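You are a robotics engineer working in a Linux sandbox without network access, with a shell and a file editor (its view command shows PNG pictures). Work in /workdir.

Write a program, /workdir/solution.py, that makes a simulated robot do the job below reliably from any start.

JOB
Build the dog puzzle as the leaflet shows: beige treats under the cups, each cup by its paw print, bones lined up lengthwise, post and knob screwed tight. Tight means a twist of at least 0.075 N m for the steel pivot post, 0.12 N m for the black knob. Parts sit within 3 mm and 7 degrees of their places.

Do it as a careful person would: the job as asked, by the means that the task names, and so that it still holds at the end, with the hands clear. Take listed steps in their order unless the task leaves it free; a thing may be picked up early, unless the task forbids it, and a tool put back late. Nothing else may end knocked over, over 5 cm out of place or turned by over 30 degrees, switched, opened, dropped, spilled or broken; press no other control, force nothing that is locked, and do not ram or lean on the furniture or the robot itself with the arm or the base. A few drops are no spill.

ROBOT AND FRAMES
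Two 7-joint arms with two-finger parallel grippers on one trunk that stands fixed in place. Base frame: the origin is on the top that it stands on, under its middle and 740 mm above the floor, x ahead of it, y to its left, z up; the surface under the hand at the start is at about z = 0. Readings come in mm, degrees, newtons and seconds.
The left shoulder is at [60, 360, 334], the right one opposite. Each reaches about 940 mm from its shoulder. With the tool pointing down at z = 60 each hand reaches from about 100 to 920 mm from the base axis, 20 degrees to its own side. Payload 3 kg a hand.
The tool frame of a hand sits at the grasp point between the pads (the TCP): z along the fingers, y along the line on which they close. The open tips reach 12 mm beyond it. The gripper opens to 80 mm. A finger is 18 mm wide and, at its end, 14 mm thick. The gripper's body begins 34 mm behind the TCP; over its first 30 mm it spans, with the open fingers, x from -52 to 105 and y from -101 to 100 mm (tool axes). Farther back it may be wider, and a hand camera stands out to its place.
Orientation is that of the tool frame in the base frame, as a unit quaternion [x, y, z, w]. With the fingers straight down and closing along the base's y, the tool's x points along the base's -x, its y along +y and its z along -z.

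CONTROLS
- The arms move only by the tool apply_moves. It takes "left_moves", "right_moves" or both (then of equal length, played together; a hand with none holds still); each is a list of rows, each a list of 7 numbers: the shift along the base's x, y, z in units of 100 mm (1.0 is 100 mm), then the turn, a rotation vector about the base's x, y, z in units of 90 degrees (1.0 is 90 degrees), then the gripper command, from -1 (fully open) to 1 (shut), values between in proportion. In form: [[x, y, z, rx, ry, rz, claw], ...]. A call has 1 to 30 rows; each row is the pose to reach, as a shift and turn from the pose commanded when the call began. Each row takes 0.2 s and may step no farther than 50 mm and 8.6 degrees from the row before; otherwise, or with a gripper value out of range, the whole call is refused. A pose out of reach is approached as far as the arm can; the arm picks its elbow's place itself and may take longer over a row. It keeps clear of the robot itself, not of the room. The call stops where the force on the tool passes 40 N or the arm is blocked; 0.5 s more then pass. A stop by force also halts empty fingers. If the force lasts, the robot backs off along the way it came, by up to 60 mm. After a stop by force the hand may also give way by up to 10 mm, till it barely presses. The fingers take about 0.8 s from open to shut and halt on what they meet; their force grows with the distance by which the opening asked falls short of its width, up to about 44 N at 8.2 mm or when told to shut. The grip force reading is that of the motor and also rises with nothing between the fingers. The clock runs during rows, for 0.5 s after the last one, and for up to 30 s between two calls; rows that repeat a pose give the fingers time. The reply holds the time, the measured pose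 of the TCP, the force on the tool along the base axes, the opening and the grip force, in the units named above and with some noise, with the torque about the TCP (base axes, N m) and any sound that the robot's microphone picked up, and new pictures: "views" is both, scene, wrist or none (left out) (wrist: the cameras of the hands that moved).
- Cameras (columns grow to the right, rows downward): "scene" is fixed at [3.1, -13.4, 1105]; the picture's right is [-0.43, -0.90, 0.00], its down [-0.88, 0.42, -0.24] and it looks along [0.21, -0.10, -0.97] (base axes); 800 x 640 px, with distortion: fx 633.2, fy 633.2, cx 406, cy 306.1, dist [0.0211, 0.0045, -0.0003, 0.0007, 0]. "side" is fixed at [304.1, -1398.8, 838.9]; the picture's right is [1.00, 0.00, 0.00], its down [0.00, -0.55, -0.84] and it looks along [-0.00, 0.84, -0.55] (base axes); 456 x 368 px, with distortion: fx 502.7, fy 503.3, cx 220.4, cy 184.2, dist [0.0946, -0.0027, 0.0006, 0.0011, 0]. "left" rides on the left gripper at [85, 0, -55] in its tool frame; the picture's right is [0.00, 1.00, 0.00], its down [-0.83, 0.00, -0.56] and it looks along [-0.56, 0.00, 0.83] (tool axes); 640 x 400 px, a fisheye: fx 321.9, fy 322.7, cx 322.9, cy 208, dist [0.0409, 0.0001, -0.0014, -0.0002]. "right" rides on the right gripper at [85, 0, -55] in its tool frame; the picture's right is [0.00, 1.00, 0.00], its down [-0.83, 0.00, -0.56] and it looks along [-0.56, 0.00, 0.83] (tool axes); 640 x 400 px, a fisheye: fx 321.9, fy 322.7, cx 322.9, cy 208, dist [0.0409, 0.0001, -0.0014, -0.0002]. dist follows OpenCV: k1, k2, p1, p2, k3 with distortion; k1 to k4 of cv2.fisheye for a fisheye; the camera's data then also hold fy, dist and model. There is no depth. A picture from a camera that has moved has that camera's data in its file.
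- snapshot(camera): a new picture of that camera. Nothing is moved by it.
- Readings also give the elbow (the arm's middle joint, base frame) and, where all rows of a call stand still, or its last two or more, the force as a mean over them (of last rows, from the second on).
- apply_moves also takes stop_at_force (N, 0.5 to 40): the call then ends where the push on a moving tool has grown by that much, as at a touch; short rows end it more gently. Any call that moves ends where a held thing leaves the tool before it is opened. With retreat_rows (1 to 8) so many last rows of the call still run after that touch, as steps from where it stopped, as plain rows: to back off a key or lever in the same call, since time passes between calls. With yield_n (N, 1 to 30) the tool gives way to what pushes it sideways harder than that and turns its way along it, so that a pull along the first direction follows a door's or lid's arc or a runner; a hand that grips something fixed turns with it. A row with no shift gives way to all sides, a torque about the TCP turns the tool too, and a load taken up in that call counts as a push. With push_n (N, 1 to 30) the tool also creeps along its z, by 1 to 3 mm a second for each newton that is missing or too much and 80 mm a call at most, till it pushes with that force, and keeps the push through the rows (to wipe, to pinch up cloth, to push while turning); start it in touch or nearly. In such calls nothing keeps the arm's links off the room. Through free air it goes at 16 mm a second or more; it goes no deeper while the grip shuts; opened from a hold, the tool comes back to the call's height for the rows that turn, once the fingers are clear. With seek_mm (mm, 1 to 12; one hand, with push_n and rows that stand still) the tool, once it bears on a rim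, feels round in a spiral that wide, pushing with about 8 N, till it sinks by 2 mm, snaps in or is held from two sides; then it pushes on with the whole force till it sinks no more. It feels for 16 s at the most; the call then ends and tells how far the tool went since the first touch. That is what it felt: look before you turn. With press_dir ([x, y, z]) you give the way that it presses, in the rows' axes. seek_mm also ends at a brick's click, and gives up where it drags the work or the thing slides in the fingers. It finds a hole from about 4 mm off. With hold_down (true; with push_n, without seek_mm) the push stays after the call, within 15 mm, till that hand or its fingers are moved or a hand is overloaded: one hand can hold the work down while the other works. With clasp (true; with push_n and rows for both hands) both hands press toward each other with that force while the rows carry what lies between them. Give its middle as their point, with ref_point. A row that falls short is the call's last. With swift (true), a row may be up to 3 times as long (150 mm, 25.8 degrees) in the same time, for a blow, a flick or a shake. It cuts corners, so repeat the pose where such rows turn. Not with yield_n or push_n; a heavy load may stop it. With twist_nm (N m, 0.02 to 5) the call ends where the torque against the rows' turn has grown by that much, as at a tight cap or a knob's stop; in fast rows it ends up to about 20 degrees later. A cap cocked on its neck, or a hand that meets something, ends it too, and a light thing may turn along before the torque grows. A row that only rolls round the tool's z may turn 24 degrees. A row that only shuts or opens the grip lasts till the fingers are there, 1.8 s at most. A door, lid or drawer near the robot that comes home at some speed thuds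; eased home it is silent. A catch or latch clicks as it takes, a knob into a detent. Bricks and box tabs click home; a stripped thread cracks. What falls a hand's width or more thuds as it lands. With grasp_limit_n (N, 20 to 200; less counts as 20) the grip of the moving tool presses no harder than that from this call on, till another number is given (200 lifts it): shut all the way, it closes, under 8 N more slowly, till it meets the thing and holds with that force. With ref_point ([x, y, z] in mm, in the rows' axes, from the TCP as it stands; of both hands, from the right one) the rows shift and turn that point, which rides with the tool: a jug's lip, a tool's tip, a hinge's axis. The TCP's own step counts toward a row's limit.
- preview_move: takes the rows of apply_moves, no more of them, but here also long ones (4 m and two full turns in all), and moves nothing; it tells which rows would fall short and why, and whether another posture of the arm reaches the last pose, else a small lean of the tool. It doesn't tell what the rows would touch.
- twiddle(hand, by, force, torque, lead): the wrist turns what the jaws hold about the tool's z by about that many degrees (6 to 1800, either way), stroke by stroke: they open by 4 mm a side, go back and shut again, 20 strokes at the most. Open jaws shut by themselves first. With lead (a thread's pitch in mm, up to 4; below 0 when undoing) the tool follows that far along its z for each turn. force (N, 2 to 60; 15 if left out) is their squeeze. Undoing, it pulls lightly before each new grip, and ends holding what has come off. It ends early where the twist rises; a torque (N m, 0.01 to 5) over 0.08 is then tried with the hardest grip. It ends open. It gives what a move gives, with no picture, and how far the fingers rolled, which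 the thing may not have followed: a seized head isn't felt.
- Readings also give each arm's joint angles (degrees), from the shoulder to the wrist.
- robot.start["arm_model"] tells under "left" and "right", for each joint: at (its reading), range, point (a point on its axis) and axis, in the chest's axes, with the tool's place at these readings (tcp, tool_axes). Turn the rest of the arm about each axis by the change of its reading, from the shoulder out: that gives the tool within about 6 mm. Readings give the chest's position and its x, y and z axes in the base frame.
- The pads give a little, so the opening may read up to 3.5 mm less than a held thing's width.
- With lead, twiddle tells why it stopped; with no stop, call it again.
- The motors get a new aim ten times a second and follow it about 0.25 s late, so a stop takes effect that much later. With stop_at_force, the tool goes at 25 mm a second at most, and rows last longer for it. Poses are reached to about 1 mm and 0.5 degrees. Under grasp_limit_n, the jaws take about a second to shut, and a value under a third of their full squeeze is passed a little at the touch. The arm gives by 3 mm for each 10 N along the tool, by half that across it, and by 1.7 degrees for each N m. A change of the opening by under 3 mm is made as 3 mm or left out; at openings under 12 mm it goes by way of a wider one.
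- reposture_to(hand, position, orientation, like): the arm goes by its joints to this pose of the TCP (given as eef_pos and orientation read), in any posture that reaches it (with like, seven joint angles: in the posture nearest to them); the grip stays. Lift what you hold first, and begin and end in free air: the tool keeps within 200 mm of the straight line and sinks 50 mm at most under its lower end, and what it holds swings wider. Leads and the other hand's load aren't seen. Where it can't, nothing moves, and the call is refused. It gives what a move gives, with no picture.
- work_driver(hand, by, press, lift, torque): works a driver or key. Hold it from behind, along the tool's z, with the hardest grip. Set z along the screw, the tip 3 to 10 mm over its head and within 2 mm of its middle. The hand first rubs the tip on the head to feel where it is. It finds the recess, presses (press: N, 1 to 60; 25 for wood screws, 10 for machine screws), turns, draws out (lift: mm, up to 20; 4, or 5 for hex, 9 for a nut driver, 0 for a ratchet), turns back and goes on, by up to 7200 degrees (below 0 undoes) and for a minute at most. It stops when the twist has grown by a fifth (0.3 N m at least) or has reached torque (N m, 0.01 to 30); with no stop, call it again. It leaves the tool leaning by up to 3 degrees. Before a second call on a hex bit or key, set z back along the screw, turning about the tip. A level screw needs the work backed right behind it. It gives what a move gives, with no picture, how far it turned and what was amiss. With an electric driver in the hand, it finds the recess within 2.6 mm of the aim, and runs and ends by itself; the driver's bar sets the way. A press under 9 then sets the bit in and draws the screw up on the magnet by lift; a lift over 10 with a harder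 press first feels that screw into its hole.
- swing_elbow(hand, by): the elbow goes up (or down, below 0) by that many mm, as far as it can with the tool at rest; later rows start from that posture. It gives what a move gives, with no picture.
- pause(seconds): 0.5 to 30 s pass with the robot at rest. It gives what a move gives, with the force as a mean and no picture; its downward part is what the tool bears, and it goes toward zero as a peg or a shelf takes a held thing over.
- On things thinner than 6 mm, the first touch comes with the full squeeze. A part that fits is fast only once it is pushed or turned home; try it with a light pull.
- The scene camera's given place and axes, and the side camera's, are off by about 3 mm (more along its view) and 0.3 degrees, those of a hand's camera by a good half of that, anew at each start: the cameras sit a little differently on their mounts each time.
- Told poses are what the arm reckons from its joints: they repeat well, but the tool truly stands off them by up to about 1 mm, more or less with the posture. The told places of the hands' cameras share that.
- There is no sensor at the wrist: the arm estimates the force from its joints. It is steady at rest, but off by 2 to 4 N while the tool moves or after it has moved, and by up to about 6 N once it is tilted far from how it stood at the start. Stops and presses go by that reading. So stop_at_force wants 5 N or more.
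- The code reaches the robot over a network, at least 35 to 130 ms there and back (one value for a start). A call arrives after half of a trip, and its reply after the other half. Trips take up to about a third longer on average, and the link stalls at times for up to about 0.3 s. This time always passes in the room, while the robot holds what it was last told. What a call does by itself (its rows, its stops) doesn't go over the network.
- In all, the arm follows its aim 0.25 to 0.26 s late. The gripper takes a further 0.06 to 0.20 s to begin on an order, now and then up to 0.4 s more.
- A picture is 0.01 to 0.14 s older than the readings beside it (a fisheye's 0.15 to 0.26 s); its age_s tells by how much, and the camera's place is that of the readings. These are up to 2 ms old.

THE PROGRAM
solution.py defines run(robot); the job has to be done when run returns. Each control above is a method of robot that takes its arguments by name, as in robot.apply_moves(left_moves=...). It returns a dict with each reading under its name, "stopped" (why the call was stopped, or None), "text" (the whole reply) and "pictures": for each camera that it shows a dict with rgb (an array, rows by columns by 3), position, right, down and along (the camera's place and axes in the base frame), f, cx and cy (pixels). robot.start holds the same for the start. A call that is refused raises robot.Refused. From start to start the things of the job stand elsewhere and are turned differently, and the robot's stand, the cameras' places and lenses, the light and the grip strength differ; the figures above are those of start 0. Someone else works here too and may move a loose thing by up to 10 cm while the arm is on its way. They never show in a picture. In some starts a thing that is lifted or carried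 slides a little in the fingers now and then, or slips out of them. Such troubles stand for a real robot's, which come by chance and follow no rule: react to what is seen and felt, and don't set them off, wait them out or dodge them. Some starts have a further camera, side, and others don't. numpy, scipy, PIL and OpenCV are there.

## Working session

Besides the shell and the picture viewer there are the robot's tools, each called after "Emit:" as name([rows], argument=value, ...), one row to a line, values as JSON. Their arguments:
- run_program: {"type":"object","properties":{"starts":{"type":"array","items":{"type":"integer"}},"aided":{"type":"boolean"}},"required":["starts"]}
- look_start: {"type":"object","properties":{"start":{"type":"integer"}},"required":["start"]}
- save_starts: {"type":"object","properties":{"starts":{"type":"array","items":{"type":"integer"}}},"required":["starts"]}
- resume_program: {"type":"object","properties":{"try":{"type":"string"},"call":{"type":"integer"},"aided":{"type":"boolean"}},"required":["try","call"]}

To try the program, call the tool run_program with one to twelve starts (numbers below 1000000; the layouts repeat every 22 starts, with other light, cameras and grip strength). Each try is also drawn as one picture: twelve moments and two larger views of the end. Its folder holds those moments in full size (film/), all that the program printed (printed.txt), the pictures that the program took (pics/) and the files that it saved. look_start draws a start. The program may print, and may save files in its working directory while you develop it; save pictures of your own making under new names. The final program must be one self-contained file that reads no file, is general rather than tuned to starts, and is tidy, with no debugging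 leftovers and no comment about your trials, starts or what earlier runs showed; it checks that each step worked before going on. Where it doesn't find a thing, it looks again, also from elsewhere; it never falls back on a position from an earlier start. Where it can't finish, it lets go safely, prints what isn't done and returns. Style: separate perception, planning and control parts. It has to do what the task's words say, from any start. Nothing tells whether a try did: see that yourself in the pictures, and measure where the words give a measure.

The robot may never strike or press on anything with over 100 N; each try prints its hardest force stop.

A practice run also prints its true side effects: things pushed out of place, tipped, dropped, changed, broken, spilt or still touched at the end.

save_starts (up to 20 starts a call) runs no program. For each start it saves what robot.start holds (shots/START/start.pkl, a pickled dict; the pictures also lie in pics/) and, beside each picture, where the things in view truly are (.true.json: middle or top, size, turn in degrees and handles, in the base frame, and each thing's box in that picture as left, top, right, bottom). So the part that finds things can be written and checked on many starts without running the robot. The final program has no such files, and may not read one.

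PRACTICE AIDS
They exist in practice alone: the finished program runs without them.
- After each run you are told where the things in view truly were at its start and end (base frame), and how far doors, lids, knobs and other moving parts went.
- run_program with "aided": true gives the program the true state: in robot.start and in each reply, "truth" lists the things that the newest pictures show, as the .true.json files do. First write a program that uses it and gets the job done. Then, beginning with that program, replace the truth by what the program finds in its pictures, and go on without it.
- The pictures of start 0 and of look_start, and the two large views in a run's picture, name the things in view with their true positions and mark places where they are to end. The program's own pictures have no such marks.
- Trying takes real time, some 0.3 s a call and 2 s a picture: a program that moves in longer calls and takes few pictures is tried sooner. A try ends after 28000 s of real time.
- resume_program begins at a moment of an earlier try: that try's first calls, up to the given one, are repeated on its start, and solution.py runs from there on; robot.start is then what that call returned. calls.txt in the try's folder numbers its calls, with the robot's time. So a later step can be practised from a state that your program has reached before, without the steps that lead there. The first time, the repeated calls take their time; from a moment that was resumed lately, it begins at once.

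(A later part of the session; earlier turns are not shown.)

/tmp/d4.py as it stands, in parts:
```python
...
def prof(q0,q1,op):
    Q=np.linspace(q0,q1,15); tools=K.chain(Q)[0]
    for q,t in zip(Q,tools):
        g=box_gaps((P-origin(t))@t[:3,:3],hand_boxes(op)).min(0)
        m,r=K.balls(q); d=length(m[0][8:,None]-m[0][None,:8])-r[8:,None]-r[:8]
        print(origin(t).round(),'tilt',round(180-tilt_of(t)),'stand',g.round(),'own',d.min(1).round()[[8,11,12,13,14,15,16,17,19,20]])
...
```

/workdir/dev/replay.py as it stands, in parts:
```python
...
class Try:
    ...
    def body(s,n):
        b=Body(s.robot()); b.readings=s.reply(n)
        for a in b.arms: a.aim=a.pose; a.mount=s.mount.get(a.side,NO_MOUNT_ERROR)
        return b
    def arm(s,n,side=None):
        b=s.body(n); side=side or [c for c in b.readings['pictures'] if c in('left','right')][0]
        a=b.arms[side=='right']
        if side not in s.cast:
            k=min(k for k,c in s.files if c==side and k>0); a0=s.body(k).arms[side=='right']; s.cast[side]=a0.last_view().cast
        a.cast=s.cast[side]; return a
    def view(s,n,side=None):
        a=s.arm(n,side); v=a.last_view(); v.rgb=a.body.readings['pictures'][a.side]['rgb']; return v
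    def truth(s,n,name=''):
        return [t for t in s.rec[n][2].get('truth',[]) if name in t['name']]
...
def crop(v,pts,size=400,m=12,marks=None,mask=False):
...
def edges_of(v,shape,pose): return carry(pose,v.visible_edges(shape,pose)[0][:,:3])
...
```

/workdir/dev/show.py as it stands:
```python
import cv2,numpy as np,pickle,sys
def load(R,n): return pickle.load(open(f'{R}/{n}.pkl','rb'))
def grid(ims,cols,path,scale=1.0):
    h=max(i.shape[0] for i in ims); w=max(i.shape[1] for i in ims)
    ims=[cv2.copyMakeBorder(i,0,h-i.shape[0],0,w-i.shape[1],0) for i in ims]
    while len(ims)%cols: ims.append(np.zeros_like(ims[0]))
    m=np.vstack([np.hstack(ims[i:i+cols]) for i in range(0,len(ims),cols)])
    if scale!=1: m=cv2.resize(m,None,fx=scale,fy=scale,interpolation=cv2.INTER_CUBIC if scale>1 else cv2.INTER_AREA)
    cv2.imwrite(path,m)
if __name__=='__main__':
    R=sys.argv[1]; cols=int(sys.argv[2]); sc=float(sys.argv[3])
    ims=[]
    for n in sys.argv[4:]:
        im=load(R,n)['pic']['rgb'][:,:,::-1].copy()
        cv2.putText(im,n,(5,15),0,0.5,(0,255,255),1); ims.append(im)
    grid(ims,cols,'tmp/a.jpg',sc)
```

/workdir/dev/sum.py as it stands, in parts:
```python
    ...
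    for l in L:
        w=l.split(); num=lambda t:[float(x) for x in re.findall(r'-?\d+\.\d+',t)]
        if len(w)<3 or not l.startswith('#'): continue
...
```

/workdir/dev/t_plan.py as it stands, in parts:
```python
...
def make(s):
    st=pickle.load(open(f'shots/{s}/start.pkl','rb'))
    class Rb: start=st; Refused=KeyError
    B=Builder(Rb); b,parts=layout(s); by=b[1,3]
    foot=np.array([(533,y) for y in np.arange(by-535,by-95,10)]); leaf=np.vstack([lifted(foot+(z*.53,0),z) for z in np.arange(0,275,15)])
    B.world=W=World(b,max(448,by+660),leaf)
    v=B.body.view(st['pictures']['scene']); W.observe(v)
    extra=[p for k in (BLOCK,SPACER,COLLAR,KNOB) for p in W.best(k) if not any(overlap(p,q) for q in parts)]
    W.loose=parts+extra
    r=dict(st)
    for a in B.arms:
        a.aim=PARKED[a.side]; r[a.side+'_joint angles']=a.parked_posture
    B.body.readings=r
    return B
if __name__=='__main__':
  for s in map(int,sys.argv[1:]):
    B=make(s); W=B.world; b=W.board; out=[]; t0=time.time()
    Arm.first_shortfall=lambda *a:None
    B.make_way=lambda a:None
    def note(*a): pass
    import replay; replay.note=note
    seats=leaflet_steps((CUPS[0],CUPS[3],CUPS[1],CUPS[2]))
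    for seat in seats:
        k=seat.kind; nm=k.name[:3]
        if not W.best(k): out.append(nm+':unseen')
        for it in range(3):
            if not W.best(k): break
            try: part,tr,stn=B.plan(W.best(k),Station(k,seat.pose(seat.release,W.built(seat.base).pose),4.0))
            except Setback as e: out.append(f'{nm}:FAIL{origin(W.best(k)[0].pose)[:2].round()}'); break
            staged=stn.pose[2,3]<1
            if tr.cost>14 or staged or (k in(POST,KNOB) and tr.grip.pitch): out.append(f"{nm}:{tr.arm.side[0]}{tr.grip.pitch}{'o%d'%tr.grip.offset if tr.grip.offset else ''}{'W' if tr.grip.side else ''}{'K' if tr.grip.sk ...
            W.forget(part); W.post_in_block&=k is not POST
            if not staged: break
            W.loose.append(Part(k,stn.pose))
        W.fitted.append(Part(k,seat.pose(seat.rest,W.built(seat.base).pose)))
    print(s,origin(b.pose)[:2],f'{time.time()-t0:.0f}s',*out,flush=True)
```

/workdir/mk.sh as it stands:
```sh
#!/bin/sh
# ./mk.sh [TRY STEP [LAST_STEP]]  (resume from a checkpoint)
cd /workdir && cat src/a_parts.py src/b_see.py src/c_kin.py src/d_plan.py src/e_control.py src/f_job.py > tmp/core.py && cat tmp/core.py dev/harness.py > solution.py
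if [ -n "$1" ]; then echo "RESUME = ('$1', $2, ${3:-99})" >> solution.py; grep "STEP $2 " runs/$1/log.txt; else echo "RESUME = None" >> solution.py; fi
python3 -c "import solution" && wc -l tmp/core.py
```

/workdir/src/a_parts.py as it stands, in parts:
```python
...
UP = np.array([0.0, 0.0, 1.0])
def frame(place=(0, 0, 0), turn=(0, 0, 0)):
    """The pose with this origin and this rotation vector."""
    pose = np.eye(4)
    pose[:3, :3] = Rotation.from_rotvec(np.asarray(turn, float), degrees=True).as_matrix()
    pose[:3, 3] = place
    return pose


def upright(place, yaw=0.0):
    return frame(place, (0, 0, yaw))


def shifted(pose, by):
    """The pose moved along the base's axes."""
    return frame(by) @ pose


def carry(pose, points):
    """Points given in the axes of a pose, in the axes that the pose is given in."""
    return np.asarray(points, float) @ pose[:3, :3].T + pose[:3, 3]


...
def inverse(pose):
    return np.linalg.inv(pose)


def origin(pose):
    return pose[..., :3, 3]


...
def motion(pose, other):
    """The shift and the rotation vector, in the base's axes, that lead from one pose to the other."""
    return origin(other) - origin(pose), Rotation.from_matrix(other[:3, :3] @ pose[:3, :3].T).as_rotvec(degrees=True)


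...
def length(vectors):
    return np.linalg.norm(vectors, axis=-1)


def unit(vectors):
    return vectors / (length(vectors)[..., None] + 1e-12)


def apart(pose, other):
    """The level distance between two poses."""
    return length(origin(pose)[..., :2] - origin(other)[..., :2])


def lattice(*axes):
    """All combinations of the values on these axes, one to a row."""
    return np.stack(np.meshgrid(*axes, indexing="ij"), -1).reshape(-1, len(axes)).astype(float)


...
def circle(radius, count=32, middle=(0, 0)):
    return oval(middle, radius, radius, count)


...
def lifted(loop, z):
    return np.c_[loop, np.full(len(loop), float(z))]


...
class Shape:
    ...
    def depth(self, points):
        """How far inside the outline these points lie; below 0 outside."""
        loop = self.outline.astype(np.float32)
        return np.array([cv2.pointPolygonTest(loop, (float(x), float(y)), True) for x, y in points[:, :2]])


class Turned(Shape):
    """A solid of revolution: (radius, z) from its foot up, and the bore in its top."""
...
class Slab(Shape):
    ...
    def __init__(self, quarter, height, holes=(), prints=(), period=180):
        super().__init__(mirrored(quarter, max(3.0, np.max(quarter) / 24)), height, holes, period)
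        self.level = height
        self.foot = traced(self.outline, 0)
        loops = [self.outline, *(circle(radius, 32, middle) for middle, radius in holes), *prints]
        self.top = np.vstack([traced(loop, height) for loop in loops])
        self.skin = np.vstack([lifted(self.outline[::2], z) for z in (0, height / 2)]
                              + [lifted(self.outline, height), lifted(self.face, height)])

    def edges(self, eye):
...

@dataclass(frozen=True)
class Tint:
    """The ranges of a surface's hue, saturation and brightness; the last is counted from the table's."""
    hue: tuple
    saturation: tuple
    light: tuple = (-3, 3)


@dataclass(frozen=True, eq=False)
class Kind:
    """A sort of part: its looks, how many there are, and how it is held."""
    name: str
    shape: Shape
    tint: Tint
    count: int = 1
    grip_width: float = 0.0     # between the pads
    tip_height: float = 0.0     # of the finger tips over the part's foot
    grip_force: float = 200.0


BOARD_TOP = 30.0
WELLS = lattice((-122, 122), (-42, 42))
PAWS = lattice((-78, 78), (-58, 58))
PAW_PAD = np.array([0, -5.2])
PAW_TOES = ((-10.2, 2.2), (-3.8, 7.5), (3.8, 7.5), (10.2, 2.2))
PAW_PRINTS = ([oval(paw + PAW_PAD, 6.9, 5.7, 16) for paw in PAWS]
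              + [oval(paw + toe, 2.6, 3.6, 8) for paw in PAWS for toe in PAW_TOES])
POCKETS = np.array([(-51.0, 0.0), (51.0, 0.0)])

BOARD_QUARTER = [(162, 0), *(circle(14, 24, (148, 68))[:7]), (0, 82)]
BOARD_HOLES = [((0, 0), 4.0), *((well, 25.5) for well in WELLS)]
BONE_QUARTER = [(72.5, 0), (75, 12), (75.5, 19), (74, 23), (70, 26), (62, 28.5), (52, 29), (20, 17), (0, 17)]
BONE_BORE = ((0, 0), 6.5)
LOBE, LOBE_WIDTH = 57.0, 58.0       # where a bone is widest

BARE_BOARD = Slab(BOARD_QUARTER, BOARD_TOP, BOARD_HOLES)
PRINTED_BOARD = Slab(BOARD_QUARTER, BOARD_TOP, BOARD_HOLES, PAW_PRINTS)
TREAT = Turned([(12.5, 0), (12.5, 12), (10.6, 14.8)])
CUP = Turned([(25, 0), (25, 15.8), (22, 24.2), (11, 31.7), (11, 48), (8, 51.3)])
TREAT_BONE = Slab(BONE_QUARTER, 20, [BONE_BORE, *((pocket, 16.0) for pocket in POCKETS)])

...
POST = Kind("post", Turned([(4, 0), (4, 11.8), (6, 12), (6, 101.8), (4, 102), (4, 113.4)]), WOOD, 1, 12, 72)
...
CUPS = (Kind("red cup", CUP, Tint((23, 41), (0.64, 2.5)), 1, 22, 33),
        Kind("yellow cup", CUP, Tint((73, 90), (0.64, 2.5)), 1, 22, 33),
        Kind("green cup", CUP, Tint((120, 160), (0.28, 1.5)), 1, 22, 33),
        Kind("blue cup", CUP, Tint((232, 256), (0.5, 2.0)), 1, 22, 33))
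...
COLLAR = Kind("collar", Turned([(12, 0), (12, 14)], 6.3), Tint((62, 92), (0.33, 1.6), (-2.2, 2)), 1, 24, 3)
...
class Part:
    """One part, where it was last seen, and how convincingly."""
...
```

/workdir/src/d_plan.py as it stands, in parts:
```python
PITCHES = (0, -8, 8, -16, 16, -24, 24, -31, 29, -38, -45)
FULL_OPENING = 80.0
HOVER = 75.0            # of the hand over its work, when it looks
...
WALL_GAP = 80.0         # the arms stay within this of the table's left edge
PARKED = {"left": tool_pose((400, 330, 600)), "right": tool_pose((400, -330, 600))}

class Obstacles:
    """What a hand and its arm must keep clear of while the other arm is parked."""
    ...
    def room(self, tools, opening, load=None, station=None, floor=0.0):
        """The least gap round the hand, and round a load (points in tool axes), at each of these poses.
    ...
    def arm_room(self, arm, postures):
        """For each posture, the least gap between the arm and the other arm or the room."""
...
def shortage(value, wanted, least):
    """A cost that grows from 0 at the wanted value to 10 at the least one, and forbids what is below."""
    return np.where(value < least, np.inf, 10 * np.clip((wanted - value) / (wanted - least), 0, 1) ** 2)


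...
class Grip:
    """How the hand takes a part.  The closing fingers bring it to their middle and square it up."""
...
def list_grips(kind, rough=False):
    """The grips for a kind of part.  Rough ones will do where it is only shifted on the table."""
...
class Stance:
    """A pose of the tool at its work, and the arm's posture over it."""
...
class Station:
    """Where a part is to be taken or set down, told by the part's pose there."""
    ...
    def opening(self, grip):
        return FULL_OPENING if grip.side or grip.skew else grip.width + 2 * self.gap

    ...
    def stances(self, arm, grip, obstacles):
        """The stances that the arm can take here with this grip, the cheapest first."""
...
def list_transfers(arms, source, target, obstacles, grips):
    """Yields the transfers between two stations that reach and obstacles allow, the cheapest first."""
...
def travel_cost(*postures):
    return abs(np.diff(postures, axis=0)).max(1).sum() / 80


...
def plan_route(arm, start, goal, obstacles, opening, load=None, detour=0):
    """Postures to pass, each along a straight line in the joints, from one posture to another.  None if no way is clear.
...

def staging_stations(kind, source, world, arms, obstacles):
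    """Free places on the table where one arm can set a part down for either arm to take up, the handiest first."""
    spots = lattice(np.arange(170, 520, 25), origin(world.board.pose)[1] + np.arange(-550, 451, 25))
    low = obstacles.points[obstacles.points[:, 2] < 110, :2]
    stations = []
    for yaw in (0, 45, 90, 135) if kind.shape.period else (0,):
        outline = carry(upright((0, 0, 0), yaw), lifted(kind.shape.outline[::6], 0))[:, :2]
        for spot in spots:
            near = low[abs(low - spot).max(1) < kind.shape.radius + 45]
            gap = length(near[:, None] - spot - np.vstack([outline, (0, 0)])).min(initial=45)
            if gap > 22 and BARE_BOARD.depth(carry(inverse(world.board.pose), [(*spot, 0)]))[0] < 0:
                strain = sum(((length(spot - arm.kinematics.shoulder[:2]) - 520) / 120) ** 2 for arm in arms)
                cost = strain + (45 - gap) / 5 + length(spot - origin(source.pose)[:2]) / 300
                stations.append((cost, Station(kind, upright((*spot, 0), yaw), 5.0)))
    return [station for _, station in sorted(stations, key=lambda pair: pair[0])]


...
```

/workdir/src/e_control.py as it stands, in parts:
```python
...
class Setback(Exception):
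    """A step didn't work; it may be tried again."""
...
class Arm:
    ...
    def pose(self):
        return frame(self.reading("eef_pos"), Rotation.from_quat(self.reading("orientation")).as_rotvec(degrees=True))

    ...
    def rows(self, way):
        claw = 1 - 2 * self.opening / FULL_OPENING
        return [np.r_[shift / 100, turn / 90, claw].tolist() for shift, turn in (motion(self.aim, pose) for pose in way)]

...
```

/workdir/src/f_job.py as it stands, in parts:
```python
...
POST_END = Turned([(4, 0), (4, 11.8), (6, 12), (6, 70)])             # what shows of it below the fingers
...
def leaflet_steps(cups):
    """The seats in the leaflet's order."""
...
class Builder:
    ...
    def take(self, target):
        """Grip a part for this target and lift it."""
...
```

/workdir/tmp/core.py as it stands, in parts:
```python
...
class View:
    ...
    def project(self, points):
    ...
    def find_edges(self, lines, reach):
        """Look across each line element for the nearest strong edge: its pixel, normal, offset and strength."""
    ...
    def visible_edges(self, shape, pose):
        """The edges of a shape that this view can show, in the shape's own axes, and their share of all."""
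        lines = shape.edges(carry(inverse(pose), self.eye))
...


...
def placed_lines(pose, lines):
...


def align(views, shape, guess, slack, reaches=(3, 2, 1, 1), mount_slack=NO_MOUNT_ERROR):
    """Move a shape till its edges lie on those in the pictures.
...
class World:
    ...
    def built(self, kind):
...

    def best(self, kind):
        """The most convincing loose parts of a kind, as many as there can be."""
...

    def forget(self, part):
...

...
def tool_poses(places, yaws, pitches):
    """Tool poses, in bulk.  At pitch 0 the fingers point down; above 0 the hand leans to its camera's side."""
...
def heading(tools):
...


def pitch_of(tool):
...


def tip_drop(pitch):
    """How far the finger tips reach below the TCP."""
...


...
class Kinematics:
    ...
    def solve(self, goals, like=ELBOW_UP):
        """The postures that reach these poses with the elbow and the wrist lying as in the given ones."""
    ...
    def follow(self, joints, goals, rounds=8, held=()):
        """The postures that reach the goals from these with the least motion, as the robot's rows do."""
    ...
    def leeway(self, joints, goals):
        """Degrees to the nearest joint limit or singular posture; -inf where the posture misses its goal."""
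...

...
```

View /workdir/tmp/a.jpg

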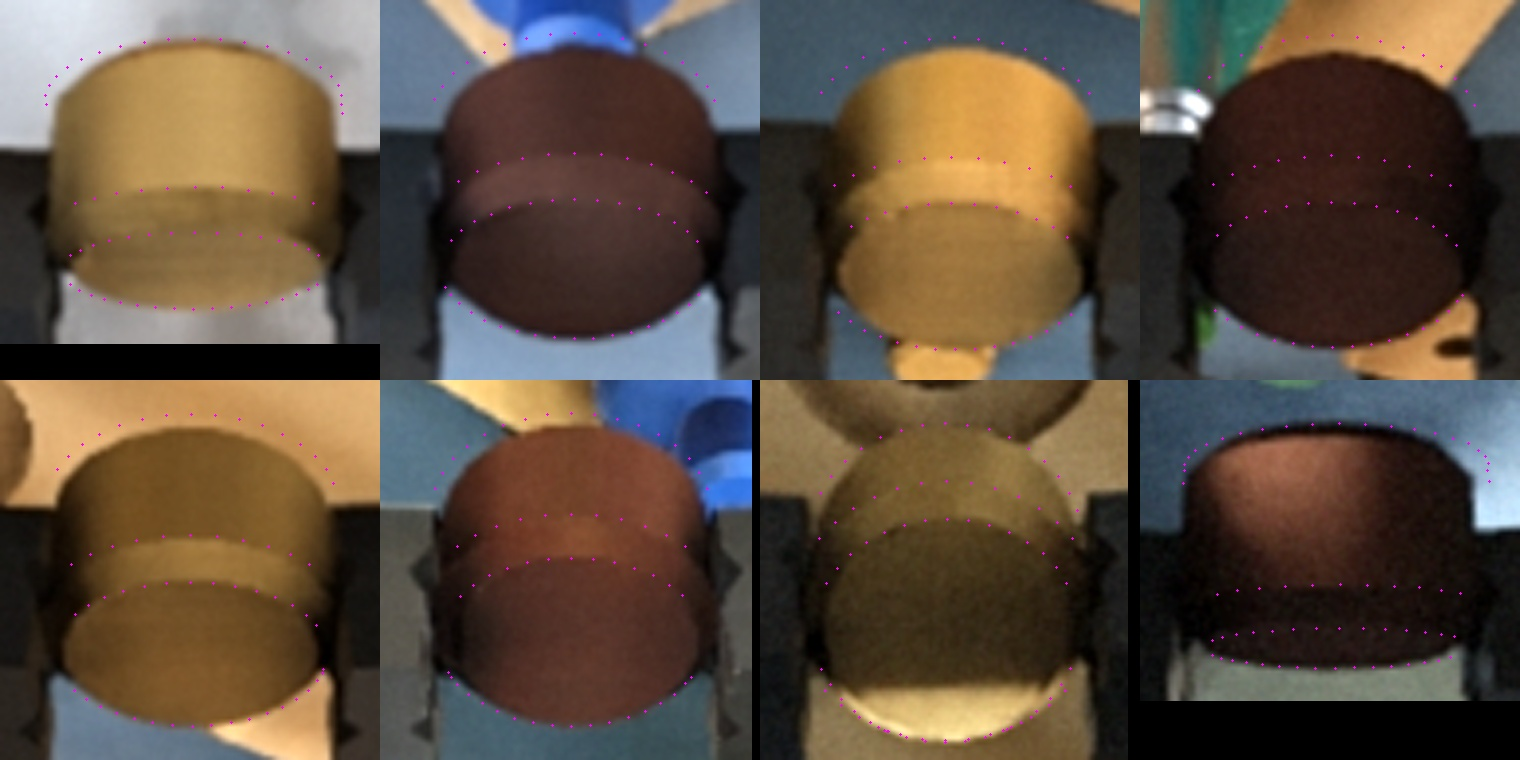

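```bash
cd /workdir && cat > /tmp/d7.py <<'E'
import sys; sys.path.insert(0,'dev')
from replay import *
D=[]
for R in ('023_start2','023_start3','023_start5','023_start4','017_start10'):
    T=Try(R); step=''
    for l in T.log:
        if 'STEP' in l: step=l
        if ' held ' in l and 'treat' in step:
            n=int(l.split()[0][1:]); v=T.view(n); a=T.arm(n); pitch=pitch_of(a.pose)
            D.append((v,a.pose@frame((0,0,0),(0,pitch,0))@frame((0,0,tip_drop(pitch)+4),(0,180,0))))
def ev(prof):
    S=Turned(prof); r=[]
    for v,g in D:
        f=align([v],S,g,(1.5,.3,2.5,.3,1,0)); c=inverse(g)@f.pose; r.append([*origin(c),motion(np.eye(4),c)[1][1],f.support])
    r=np.array(r); print(prof,np.median(r,0),r.std(0),r[:,4].mean().round(3))
ev([(12.5,0),(12.5,12),(10.6,14.8)])
for rb,hb,h2,rt,H in [(10.6,2.5,12.3,10.6,15),(10.5,2,12,10.5,15),(10.5,3,12,10.5,15),(11,1.5,12,10.5,15),(11,2,12,10.5,15),(11.5,2,12,10.5,15),(10.5,1.5,12,10.5,15),(11,1.5,12,10.6,14.8),(11,3,12,10.6,15),(10,3,12,10.6,15)]:
    ev([(rb,0),(12.5,hb),(12.5,h2),(rt,H)])
E
python3 /tmp/d7.py
```

```text
[(12.5, 0), (12.5, 12), (10.6, 14.8)] [ 3.93  0.08 -2.82  0.12  0.81] [1.46 0.18 1.5  0.63 0.13] 0.793
[(10.6, 0), (12.5, 2.5), (12.5, 12.3), (10.6, 15)] [ 0.83  0.04 -1.14  0.96  0.78] [1.07 0.25 0.84 0.46 0.09] 0.793
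[(10.5, 0), (12.5, 2), (12.5, 12), (10.5, 15)] [ 0.98  0.07 -1.23  0.59  0.75] [0.96 0.21 0.95 0.39 0.08] 0.771
[(10.5, 0), (12.5, 3), (12.5, 12), (10.5, 15)] [ 0.57  0.04 -0.85  0.81  0.72] [1.08 0.26 0.8  0.43 0.07] 0.733
[(11, 0), (12.5, 1.5), (12.5, 12), (10.5, 15)] [ 2.    0.08 -1.75  0.28  0.79] [1.   0.22 1.04 0.37 0.1 ] 0.794
[(11, 0), (12.5, 2), (12.5, 12), (10.5, 15)] [ 1.66  0.04 -1.55  0.33  0.8 ] [1.05 0.27 1.   0.38 0.1 ] 0.793
[(11.5, 0), (12.5, 2), (12.5, 12), (10.5, 15)] [ 2.62  0.08 -2.2   0.12  0.81] [1.21 0.28 1.25 0.37 0.11] 0.795
[(10.5, 0), (12.5, 1.5), (12.5, 12), (10.5, 15)] [ 1.82  0.04 -1.75  0.27  0.79] [1.03 0.2  1.09 0.37 0.1 ] 0.792
[(11, 0), (12.5, 1.5), (12.5, 12), (10.6, 14.8)] [ 1.7   0.04 -1.48  0.63  0.82] [0.93 0.21 0.99 0.41 0.09] 0.813
[(11, 0), (12.5, 3), (12.5, 12), (10.6, 15)] [ 1.5   0.09 -1.38  0.73  0.73] [0.97 0.28 1.   0.39 0.09] 0.732
[(10, 0), (12.5, 3), (12.5, 12), (10.6, 15)] [-0.16  0.08 -0.52  0.91  0.72] [1.05 0.21 0.91 0.47 0.07] 0.724
```

```bash
cd /workdir && cat >> /tmp/d7.py <<'E'
E
sed -i '/^ev(/,$d' /tmp/d7.py; cat >> /tmp/d7.py <<'E'
from scipy.optimize import least_squares
def make(p): return Turned([(p[0],0),(12.5,p[1]),(12.5,p[2]),(p[3],p[4])])
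p=np.array([10.6,2,12.2,10.6,14.9])
for it in range(6):
    S=make(p); rows=[];rhs=[];W=[]; offs=[]
    N=len(D); A=[]
    for i,(v,g) in enumerate(D):
        f=align([v],S,g,(1.5,.3,2.5,.3,1,0)); offs.append(origin(inverse(g)@f.pose))
        lines,_=v.visible_edges(S,f.pose); lines=lines[abs(lines[:,5])<.01]
        k=np.array([np.argmin(length(S.profile-(length(l[:2]),l[2]))) for l in lines]); ang=unit(lines[:,:2])
        found,nrm,off,st=v.find_edges(placed_lines(f.pose,lines),0.6)
        def res(dp,dx):
            q=p+dp; prof=np.array([(q[0],0),(12.5,q[1]),(12.5,q[2]),(q[3],q[4])])[k]
            pts=np.c_[ang*prof[:,:1],prof[:,1]]
            return ((v.project(carry(f.pose@frame(dx[:3],(0,dx[3],0)),pts))-found)*nrm).sum(1)
        r0=res(np.zeros(5),np.zeros(4)); w=np.clip((st-2)/6,0,1)/(1+(r0/.6)**2)
        J=np.zeros((len(r0),5+4*N))
        for j in range(5): J[:,j]=(res(np.eye(5)[j]*.01,np.zeros(4))-r0)/.01
        for j in range(4): J[:,5+4*i+j]=(res(np.zeros(5),np.eye(4)[j]*.01)-r0)/.01
        rows.append(J*np.sqrt(w)[:,None]); rhs.append(-r0*np.sqrt(w))
        P=np.zeros((4,5+4*N)); P[:,5+4*i:9+4*i]=np.diag([1/1.,1/.3,1/1.5,1/1.]); rows.append(P); rhs.append(-np.r_[offs[-1],0]*[1/1.,1/.3,1/1.5,1])
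    x=np.linalg.lstsq(np.vstack(rows),np.concatenate(rhs),rcond=None)[0]; p=p+x[:5]; print(p,np.median(offs,0))
ev(make(p).profile.round(2).tolist())
E
python3 /tmp/d7.py
```

```text
[10.68  1.94 12.23 10.47 14.71] [ 0.95  0.08 -1.2 ]
[10.79  1.87 12.29 10.37 14.59] [ 0.75  0.11 -0.89]
[10.91  1.77 12.27 10.31 14.5 ] [ 0.69  0.1  -0.68]
[10.97  1.71 12.26 10.27 14.45] [ 0.78  0.12 -0.56]
[10.99  1.7  12.29 10.23 14.44] [ 0.76  0.1  -0.49]
[11.    1.69 12.32 10.2  14.43] [ 0.75  0.09 -0.46]
[[11.0, 0.0], [12.5, 1.69], [12.5, 12.32], [10.2, 14.43]] [ 0.75  0.1  -0.46  0.17  0.85] [0.91 0.25 0.78 0.35 0.08] 0.851
```

```bash
cd /workdir && sed -i 's/^TREAT = .*/TREAT = Turned([(10.9, 0), (12.4, 1.7), (12.4, 12.3), (10.2, 14.5)])/' src/a_parts.py && ./mk.sh && cat > /tmp/d8.py <<'E'
import sys; sys.path.insert(0,'dev')
from replay import *
ims=[]
for R in ('023_start3','023_start5'):
    T=Try(R); step=''
    for l in T.log:
        if 'STEP' in l: step=l
        if not l.startswith('#'): continue
        n=int(l.split()[0][1:]); num=[float(x) for x in re.findall(r'-?\d+\.\d+',l)]
        if ' held ' in l and ('collar' in step or 'post' in step):
            k=COLLAR if 'collar' in step else POST; S=POST_END if k is POST else k.shape
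            v=T.view(n); a=T.arm(n); pitch=pitch_of(a.pose); g=a.pose@frame((0,0,0),(0,pitch,0))@frame((0,0,tip_drop(pitch)+k.tip_height),(0,180,0))
            f=align([v],S,g,(1.5,.3,2.5,.3,1,0)); ims.append(crop(v,carry(g,S.skin),480,8,[edges_of(v,S,f.pose)]))
        if ' rest post' in l:
            v=T.view(n); b=T.truth(n,'board')[0]; g=upright((*b['centre'][:2],18.1)); f=align([v],POST.shape,g,(2,2,2,0,0,0))
            ims.append(crop(v,carry(g,POST.shape.skin),480,8,[edges_of(v,POST.shape,f.pose)]))
grid(ims,3,'tmp/a.jpg')
E
python3 /tmp/d8.py
```

```text
1725 tmp/core.py
```

View /workdir/tmp/a.jpg

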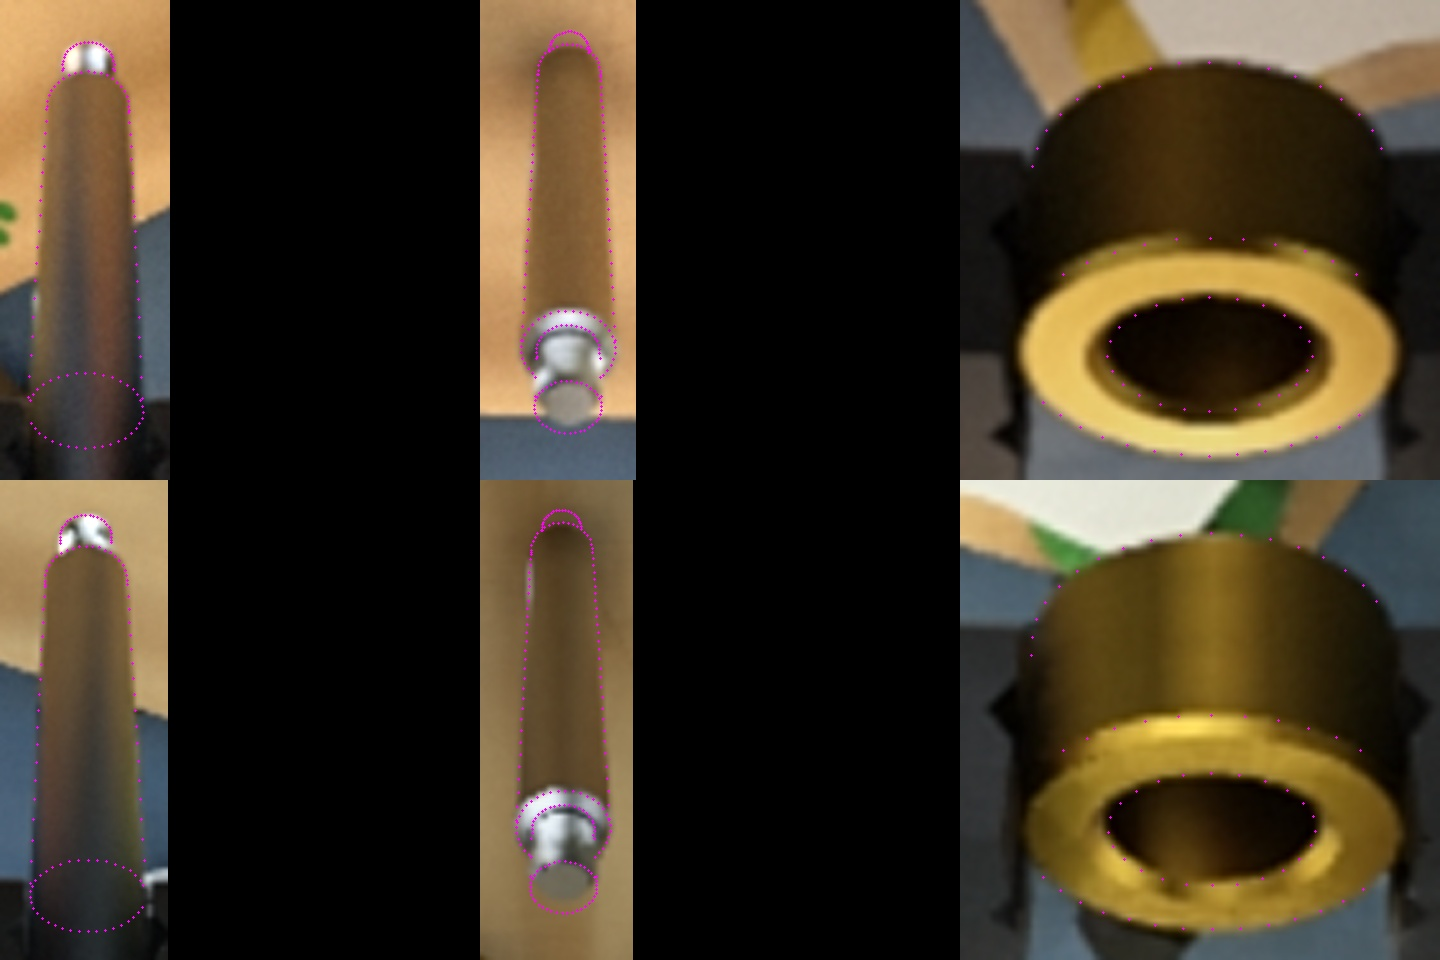

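```bash
cd /workdir && grep -l "left the tool" -r runs --include=*.txt | head; grep -h -B3 -A3 "left the tool" -r runs --include=*.txt | cut -c1-220 | head -40; head -5 runs/023_start2/calls.txt | cut -c1-200; ls runs | head -24 | tr '\n' ' '
```

```text
runs/008_start2/printed.txt
chest position: [-0.0, 0.1, 334.0]
chest axes: [[1.0, 0.0001, 0.0], [-0.0001, 1.0, 0.0], [0.0, 0.0, 1.0]]
stops so far: 1, the hardest at 40 N
stopped in row 10 (left hand): the held thing left the tool; the commanded pose is now the measured one
red hidi w21.4 f24.0 [1 t15.2 d[  9.   49.  -58.8] tilt1 w0.0 stopped in row 10 (left hand): the held thing left the tool; the commanded pose is now the measured one None]
beige do w21.8 f23.9
beige do w21.8 f24.4
yellow h w21.8 f24.7
1 1.6 s apply_moves
2 4.2 s apply_moves
3 6.3 s apply_moves
4 10.0 s reposture_to
5 12.0 s reposture_to
003_start0 004_start0 005_start0 006_start0 007_start0 008_start1 008_start10 008_start11 008_start2 008_start3 008_start5 008_start7 008_start8 009_start22 009_start24 009_start26 009_start28 009_start30 009_start31 009_start32 009_start33 009_start34 009_start38 009_start40 
```

```bash
cd /workdir && cat runs/008_start2/solution.py | tail -60; for s in 1 10 11 2 3 5 7 8; do echo == $s; grep -v "^[a-z_ ]*:" runs/008_start$s/printed.txt | cut -c1-200 | head -14; done
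```

```text
        dp = np.zeros(3) if p is None else np.array(p, float) - s.pos(h)
        rv = np.zeros(3) if R is None else (R * s.rot(h).inv()).as_rotvec(degrees=True)
        if claw is not None: s.claw[h] = claw
        n = int(max(1, np.ceil(np.linalg.norm(dp)/step), np.ceil(np.linalg.norm(rv)/astep)))
        rows = [list(dp*k/n/100) + list(rv*k/n/90) + [s.claw[h]] for k in range(1, n+1)]
        return [[float(v) for v in r] for r in rows + [rows[-1]]*hold]
    def go(s, h, p=None, R=None, claw=None, step=40, astep=8, hold=0, **kw):
        rows = s.rows(h, p, R, claw, step, astep, hold)
        while len(rows) > 30:
            s.last = s.r.apply_moves(**{h+'_moves': rows[:30]}, **{k:v for k,v in kw.items() if k!='views'})
            if s.last['stopped']: return s.last
            rows = s.rows(h, p, R, claw, step, astep, hold)
        s.last = s.r.apply_moves(**{h+'_moves': rows}, **kw)
        return s.last
    def snap(s, cam, name=None):
        r = s.r.snapshot(camera=cam)
        pic = r['pictures'][cam]
        if name:
            pickle.dump(dict(pic=pic, truth=r.get('truth'), last={k:v for k,v in s.last.items() if k not in('pictures',)}), open(name+'.pkl','wb'))
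        return pic
    def say(s, h, tag=''):
        l = s.last
        print(tag, 't', l['time_s'], 'pos', l[h+'_eef_pos'], 'q', l[h+'_orientation'], 'F', l[h+'_wrist_force'], 'T', l[h+'_torque'], 'w', l[h+'_gripper_width'], 'gf', l[h+'_finger_force'], 'stop', l['stopped'], {k:v for k,v in l.items() if not k.startswith(('left','right','chest','text','time_s','stopped','pictures','truth'))})
    def fine(s,h,p,R,**kw):
        s.go(h,p,R,**kw); s.go(h,p,R,hold=1)
def run(robot):
    d = Dev(robot)
    SH={'left':np.array([60,360.]),'right':np.array([60,-360.])}
    T0=robot.start['truth']
    prev={i:np.array(t['centre']) for i,t in enumerate(T0)}
    def near(name,p):
        c=[t for t in d.last['truth'] if t['name']==name]
        return min(c,key=lambda t:np.linalg.norm(np.array(t['centre'])[:2]-p[:2])) if c else None
    d.go('left',(400,480,300),down(0)); d.go('right',(400,-480,300),down(0))
    b=[t for t in T0 if 'board' in t['name']][0]['centre']
    h='left' if b[1]<0 else 'right'
    n=0
    for t in T0:
        p=np.array(t['centre'])
        r=np.linalg.norm(p[:2]-SH[h])
        if not('cup' in t['name'] or 'dog treat' in t['name']) or not 340<r<760 or p[0]<200 or n>=7: continue
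        n+=1
        d.go(h,(p[0],p[1],170),down(0),claw=-0.1)
        q=near(t['name'],p); out=[t['name'][:8]]
        if q is None: continue
        if np.linalg.norm(np.array(q['centre'])-p)>2: out.append(f"MOVED_A {p} {q['centre']}"); p=np.array(q['centre'])
        z=42 if 'cup' in t['name'] else 17
        d.go(h,(p[0],p[1],z+55),down(0)); q=near(t['name'],p)
        if np.linalg.norm(np.array(q['centre'])-p)>2: out.append(f"MOVED_B {p} {q['centre']}"); p=np.array(q['centre']); d.go(h,(p[0],p[1],z+55),down(0))
        d.go(h,(p[0],p[1],z),down(0),step=15); q=near(t['name'],p)
        if np.linalg.norm(np.array(q['centre'])-p)>2: out.append(f"MOVED_C {p} {q['centre']}")
        d.go(h,claw=1); q=near(t['name'],p); rel0=np.array(q['centre'])-d.pos(h); out.append(f"w{d.last[h+'_gripper_width']} f{d.last[h+'_finger_force']}")
        for k,w in enumerate([(p[0],p[1],130),(b[0],b[1],130),(b[0],b[1],100),(p[0],p[1],130),(p[0],p[1],z+5)]):
            d.go(h,w,down(0),step=30); q=near(t['name'],d.pos(h)); rel=np.array(q['centre'])-d.pos(h)
            if d.last['stopped'] or np.linalg.norm(rel-rel0)>1.5 or q['tilt']>1:
                out.append(f"[{k} t{d.last['time_s']} d{np.round(rel-rel0,1)} tilt{q['tilt']} w{d.last[h+'_gripper_width']} {d.last['stopped']} {d.last.get('sound')}]"); rel0=rel
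                if d.last[h+'_gripper_width']<10 or d.last['stopped']:
                    print(d.last['text'][-300:]); break
        d.go(h,claw=-0.1); d.go(h,d.pos(h)*[1,1,0]+[0,0,170],down(0))
        print(*out)
== 1
beige do w15.0 f40.2
yellow h MOVED_B [479. -77.  26.] [419.0, -37.0, 26.0] w21.5 f40.3
green hi w21.5 f39.9 [0 t47.8 d[ 0.4  0.  -4.8] tilt2 w21.0 None None] [1 t51.4 d[ 0.6 -0.1  0.5] tilt2 w21.0 None None] [3 t56.0 d[-0.4  0.1 -3.2] tilt1 w20.5 None None] [4 t57.2 d[-0.7 -0.2  1.7] ti
brown do w17.8 f40.6
brown do w18.5 f39.7
brown do w18.0 f39.8 [1 t103.1 d[-0.5 -1.2 -3. ] tilt1 w17.0 None None]
brown do w18.5 f39.5 [3 t124.4 d[-0.7  1.2 -0.6] tilt1 w17.2 None None]
== 10
yellow h w21.3 f30.1
green hi w21.7 f30.2
brown do w18.2 f30.2
brown do w18.1 f30.0
brown do w17.3 f29.9
== 11
yellow h w21.8 f31.2 [1 t16.2 d[ 0.   0.8 -1.3] tilt0 w21.8 None None]
beige do w18.5 f31.0
green hi w21.8 f31.0
brown do w18.1 f30.8
brown do w17.8 f31.4
brown do w18.5 f30.6
brown do w17.0 f30.8
== 2
ts allow a turn about the tool's z of: [310.0, -50.0]
stopped in row 10 (left hand): the held thing left the tool; the commanded pose is now the measured one
red hidi w21.4 f24.0 [1 t15.2 d[  9.   49.  -58.8] tilt1 w0.0 stopped in row 10 (left hand): the held thing left the tool; the commanded pose is now the measured one None]
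beige do w21.8 f23.9
beige do w21.8 f24.4
yellow h w21.8 f24.7
green hi w21.8 f24.5
brown do w20.7 f24.3
brown do w21.1 f23.7
== 3
beige do w14.8 f39.2
yellow h w21.2 f40.2
beige do w12.8 f39.7
brown do w15.5 f40.0
brown do w17.2 f39.7
brown do w15.5 f40.4
brown do w15.8 f39.6
== 5
beige do w17.8 f33.0
yellow h w21.3 f33.2
beige do w16.2 f32.3
green hi w21.9 f33.2
brown do w16.2 f32.4
brown do w18.1 f32.7
brown do w18.1 f32.5
== 7
beige do w13.1 f39.5
yellow h w21.8 f40.1
beige do w16.0 f39.8
green hi w21.4 f40.2
brown do w16.3 f39.4
brown do w15.4 f39.4
== 8
beige do w21.9 f27.1 [3 t18.5 d[ 0.9  0.6 -1.2] tilt0 w21.9 None None] [4 t19.9 d[-0.9  0.2 -1.5] tilt0 w21.7 None None]
left joints allow a turn about the tool's z of: [290.0, -100.0]
yellow h MOVED_B [ 427. -130.   26.] [472.0, -155.0, 26.0] MOVED_C [ 472. -155.   26.] [503.0, -172.0, 26.0] w0.0 f20.0 [0 t30.1 d[ -0.5  -0.4 -88. ] tilt0 w0.0 None None]
beige do w21.3 f27.2
green hi w21.9 f27.2
brown do w21.6 f26.8 [3 t83.5 d[ 0.   0.5 -1.6] tilt0 w21.5 None None]
brown do w21.8 f27.0
brown do w21.8 f27.0
```

```bash
cd /workdir && cp -r src tmp/src_v3 && python3 - <<'E'
p='src/a_parts.py'; s=open(p).read()
s=s.replace('''        self.skin = np.vstack([lifted(self.outline[::2], z) for z in (0, height / 2)]
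                              + [lifted(self.outline, height), lifted(self.face, height)])
''','''        cells = lattice(*(np.arange(-size // 10, size // 10 + 1) * 10 for size in self.outline.max(0)))
        self.skin = np.vstack([lifted(self.outline[::2], z) for z in (0, height / 2)]
                              + [lifted(self.outline, height), lifted(cells[self.depth(cells) > 3], height)])
''')
open(p,'w').write(s)

p='src/d_plan.py'; s=open(p).read()
a=s.index('def staging_stations(')
s=s[:a]+'''@dataclass
class Errand:
    """The next thing to do: take this part to this station."""
    part: Part
    transfer: Transfer
    station: Station
    quarry: Part = None         # a treat at that station, to be slid out from there under the cup that is taken
    slide: np.ndarray = None


class Planner:
    """Chooses which part is taken next, by which arm, and how."""

    def __init__(self, world, arms):
        self.world, self.arms = world, arms
        self.failed = []        # the arms and tool poses that have been tried in vain

    def obstacles(self, *ignoring):
        return Obstacles(self.world, self.arms, ignoring)

    def from_bases(self, pose):
        """The level offset of a pose from the nearer arm's base."""
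        return min(((origin(pose) - arm.kinematics.shoulder) * (1, 1, 0) for arm in self.arms), key=length)

    @staticmethod
    def among(tried, arm, tool):
        return any(owner is arm and max(map(length, motion(other, tool))) < 9 for owner, other in tried)

    def workable(self, source, target, grips, ignoring=(), patience=30, suits=bool):
        """The best transfer that suits, has clear ways and hasn't failed before, or None."""
        with_part, without_part, tried = self.obstacles(), self.obstacles(source, *ignoring), list(self.failed)
        for transfer in list_transfers(self.arms, source, target, without_part, grips):
            arm, pick, place = transfer.arm, transfer.pick, transfer.place
            if self.among(tried, arm, pick.tool) or self.among(tried, arm, place.tool) or not suits(transfer):
                continue
            load = carry(inverse(place.tool) @ target.pose, source.kind.shape.skin)
            if not plan_route(arm, arm.joints, pick.posture, with_part, max(arm.width, source.opening(transfer.grip))):
                tried.append((arm, pick.tool))
            elif plan_route(arm, pick.posture, place.posture, without_part, transfer.grip.width, load):
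                return transfer
            patience -= 1
            if not patience:
                break
        return None

    def errand(self, parts, target):
        """The way to get one of these parts to the target or, failing that, to where it is easier to take."""
        parts = sorted(parts, key=lambda part: (-min(230, length(self.from_bases(part.pose))), apart(part.pose, target.pose)))
        for way, part in itertools.product((self.direct, self.raked, self.staged), parts):
            errand = way(part, target)
            if errand:
                return errand
        raise Setback(f"no arm can take the {target.kind.name} where it lies")

    def direct(self, part, target):
        transfer = self.workable(Station(part.kind, part.pose), target, list_grips(part.kind))
        return transfer and Errand(part, transfer, target)

    def handy(self, kind, pose, target, obstacles):
        """Whether a part that lay here could well be brought to the target."""
        transfers = list_transfers(self.arms, Station(kind, pose), target, obstacles, list_grips(kind)[:len(PITCHES)])
        return any(transfer.cost < 40 for transfer in itertools.islice(transfers, 1))

    def staged(self, part, target):
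        """Set the part down on the way, for another grip or the other arm."""
        source, obstacles = Station(part.kind, part.pose), self.obstacles(part)
        grips = [grip for grip in list_grips(part.kind, True) if any(source.stances(arm, grip, obstacles) for arm in self.arms)]
        for station in self.free_stations(part, obstacles)[:60:3] if grips and part.kind is not POST else []:
            if self.handy(part.kind, station.pose, target, obstacles):
                transfer = self.workable(source, station, grips, patience=5)
                if transfer:
                    return Errand(part, transfer, station)
        return None

    def free_stations(self, part, obstacles):
        """Free places on the table where one arm can set a part down for either arm to take up, the handiest first."""
        shape, board = part.kind.shape, self.world.board.pose
        spots = lattice(np.arange(170, 520, 25), board[1, 3] + np.arange(-550, 451, 25))
        low = obstacles.points[obstacles.points[:, 2] < 110, :2]
        stations = []
        for spot, yaw in itertools.product(spots, (0, 45, 90, 135) if shape.period else (0,)):
            pose = upright((*spot, 0), yaw)
            outline = carry(pose, lifted(np.vstack([shape.outline[::6], (0, 0)]), 0))[:, :2]
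            gap = length(low[abs(low - spot).max(1) < shape.radius + 45, None] - outline).min(initial=45)
            if gap > 22:
                strain = sum(((length(spot - arm.kinematics.shoulder[:2]) - 520) / 120) ** 2 for arm in self.arms)
                stations.append((strain + (45 - gap) / 5 + apart(pose, part.pose) / 300, Station(part.kind, pose, 5.0)))
        return [station for _, station in sorted(stations, key=lambda pair: pair[0])]

    def raked(self, part, target):
        """Slide a treat out of a nook under a cup, which the hand can hold from higher up and farther off."""
        cups = [cup for kind in CUPS for cup in self.world.best(kind) if part.kind.shape is TREAT]
        obstacles = self.obstacles(part)
        over = shifted(part.pose, 5 * unit(self.from_bases(part.pose)) + 2.5 * UP)
        low = obstacles.points[obstacles.points[:, 2] < 33, :2]
        slides = [slide for reach in (60, 90, 130) for slide in lifted(circle(reach, 18), 0)
                  if cups and length(low[:, None] - (origin(over) + SHARES * slide)[:, :2]).min() > CUP.radius + 3
                  and length(self.from_bases(shifted(over, slide))) > 170
                  and self.handy(part.kind, shifted(part.pose, slide - 8 * unit(slide)), target, obstacles)]

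        def clear_slide(transfer):
            kinematics, place = transfer.arm.kinematics, transfer.place
            for slide in slides:
                tools = np.array([shifted(place.tool, share * slide) for share in SHARES] + [shifted(place.tool, slide + HOVER * UP)])
                postures = kinematics.follow(np.tile(place.posture, (len(tools), 1)), tools)
                if obstacles.room(tools, transfer.grip.width).min() > 2 and kinematics.leeway(postures, tools).min() > 2:
                    return [slide]
            return []

        grips = [Grip(CUPS[0].grip_width, pitch, offset) for pitch in (0, 16, 24, 30, 35, 39) for offset in (0, -5)]
        for cup in sorted(cups, key=lambda cup: -min(300, length(self.from_bases(cup.pose)))) if slides else []:
            station = Station(cup.kind, over, 0.0)
            transfer = self.workable(Station(cup.kind, cup.pose), station, grips, [part], 10, clear_slide)
            if transfer:
                return Errand(cup, transfer, station, part, *clear_slide(transfer))
        return None

    def stance(self, arms, station, grip, load=None, extra=lambda stance: 0):
        """The best arm and stance at a station that there is a way to."""
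        obstacles = self.obstacles(station)
        choices = [(stance.cost + extra(stance) + 2 * arm.parked + travel_cost(arm.joints, stance.posture), arm, stance)
                   for arm in arms for stance in station.stances(arm, grip, obstacles) if not self.among(self.failed, arm, stance.tool)]
        for _, arm, stance in sorted(choices, key=lambda choice: choice[0])[:12]:
            if plan_route(arm, arm.joints, stance.posture, obstacles, arm.width, load):
                return arm, stance
        raise Setback(f"no hand can get to the place of the {station.kind.name}")

    def lookouts(self, spot, height):
        """Yields arms and stances for looking down at a spot on the table from this height, the handiest first."""
        found, obstacles = [], self.obstacles()
        for arm, (aside, pitch) in itertools.product(self.arms, ((0, -15), (110, 0))):
            yaws = np.arange(0, 360, 30.0)
            tools = tool_poses(lifted(spot + circle(aside, len(yaws)), height), yaws, pitch)
            postures = arm.kinematics.solve(tools)
            costs = (shortage(arm.kinematics.leeway(postures, tools), 20, 8) + shortage(obstacles.arm_room(arm, postures), 40, 12)
                     + shortage(obstacles.room(tools, FULL_OPENING), 50, 25) + aside / 30 + 4 * arm.parked)
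            found += [(arm, Stance(cost + travel_cost(arm.joints, posture), tool, posture))
                      for cost, tool, posture in zip(costs, tools, postures) if cost < np.inf]
        for arm, stance in sorted(found, key=lambda pair: pair[1].cost)[:5]:
            if plan_route(arm, arm.joints, stance.posture, obstacles, arm.width):
                yield arm, stance


'''
s=s.replace('''PARKED = {''','''SHARES = np.linspace(0, 1, 12)[:, None]
PARKED = {''')
open(p,'w').write(s)

p='dev/t_plan.py'; s=open(p).read()
a=s.index("if __name__")
s=s[:a].replace("    B.body.readings=r\n","    B.body.readings=r; B.planner=Planner(W,B.arms)\n")+'''if __name__=='__main__':
  for s in map(int,sys.argv[1:]):
    B=make(s); W=B.world; b=W.board; out=[]; t0=time.time()
    seats=leaflet_steps((CUPS[0],CUPS[3],CUPS[1],CUPS[2]))
    for seat in seats:
        k=seat.kind; nm=k.name[:3]
        if not W.best(k): out.append(nm+':unseen')
        for it in range(3):
            if not W.best(k): break
            tg=Station(k,seat.pose(seat.release,W.built(seat.base).pose),4.0)
            try: e=B.planner.errand(W.best(k),tg)
            except Setback as e: out.append(f'{nm}:FAIL{origin(W.best(k)[0].pose)[:2].round()}'); break
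            staged=e.station is not tg; tr=e.transfer
            fl=lambda st:('F' if abs(st.posture[4])>110 else '')+('s' if abs(st.posture[2])>25 else '')
            if tr.cost>20 or staged: out.append(f"{nm}:{tr.arm.side[0]}{tr.grip.pitch}{'o%d'%tr.grip.offset if tr.grip.offset else ''}{'W' if tr.grip.side else ''}{'K' if tr.grip.skew else ''}{fl(tr.pick)}/{fl(tr.place)}c{tr.cost:.0f}"+(f'->{origin(e.station.pose)[:2].round()}' if staged else '')+(f'RAKE {e.part.kind.name} h{heading(tr.place.tool):.0f} {e.slide[:2].round()}' if e.quarry else ''))
            if e.quarry: e.quarry.pose=shifted(e.quarry.pose,e.slide-8*unit(e.slide)); continue
            W.forget(e.part); W.post_in_block&=k is not POST
            if not staged: break
            W.loose.append(Part(k,e.station.pose))
        W.fitted.append(Part(k,seat.pose(seat.rest,W.built(seat.base).pose)))
    print(s,origin(b.pose)[:2],f'{time.time()-t0:.0f}s',*out,flush=True)
'''
open(p,'w').write(s)
E
./mk.sh && (OMP_NUM_THREADS=1 timeout 550 python3 dev/t_plan.py 4 9 > /tmp/p1 2>&1 & OMP_NUM_THREADS=1 timeout 550 python3 dev/t_plan.py 12 18 20 > /tmp/p2 2>&1; wait; cat /tmp/p1 /tmp/p2)
```

```text
1839 tmp/core.py
4 [257. 181.] 119s bei:l13o-6Fs/Fsc46 bei:r30/c24->[193. 378.]RAKE yellow cup h165 [56. 21.] gre:l-45/c22
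9 [284. 186.] 51s bei:FAIL[165. 387.]
12 [305. 190.] 53s bei:l-38/c22 bei:r30o-5/sc31->[182. 326.]RAKE yellow cup h150 [ 65. 113.] col:unseen
18 [277.  81.] 30s bei:r13o-9Ws/c33 col:unseen
20 [323. -21.] 21s bei:r25o-6s/c21 ora:l0o57s/c13->[495.  29.]
```

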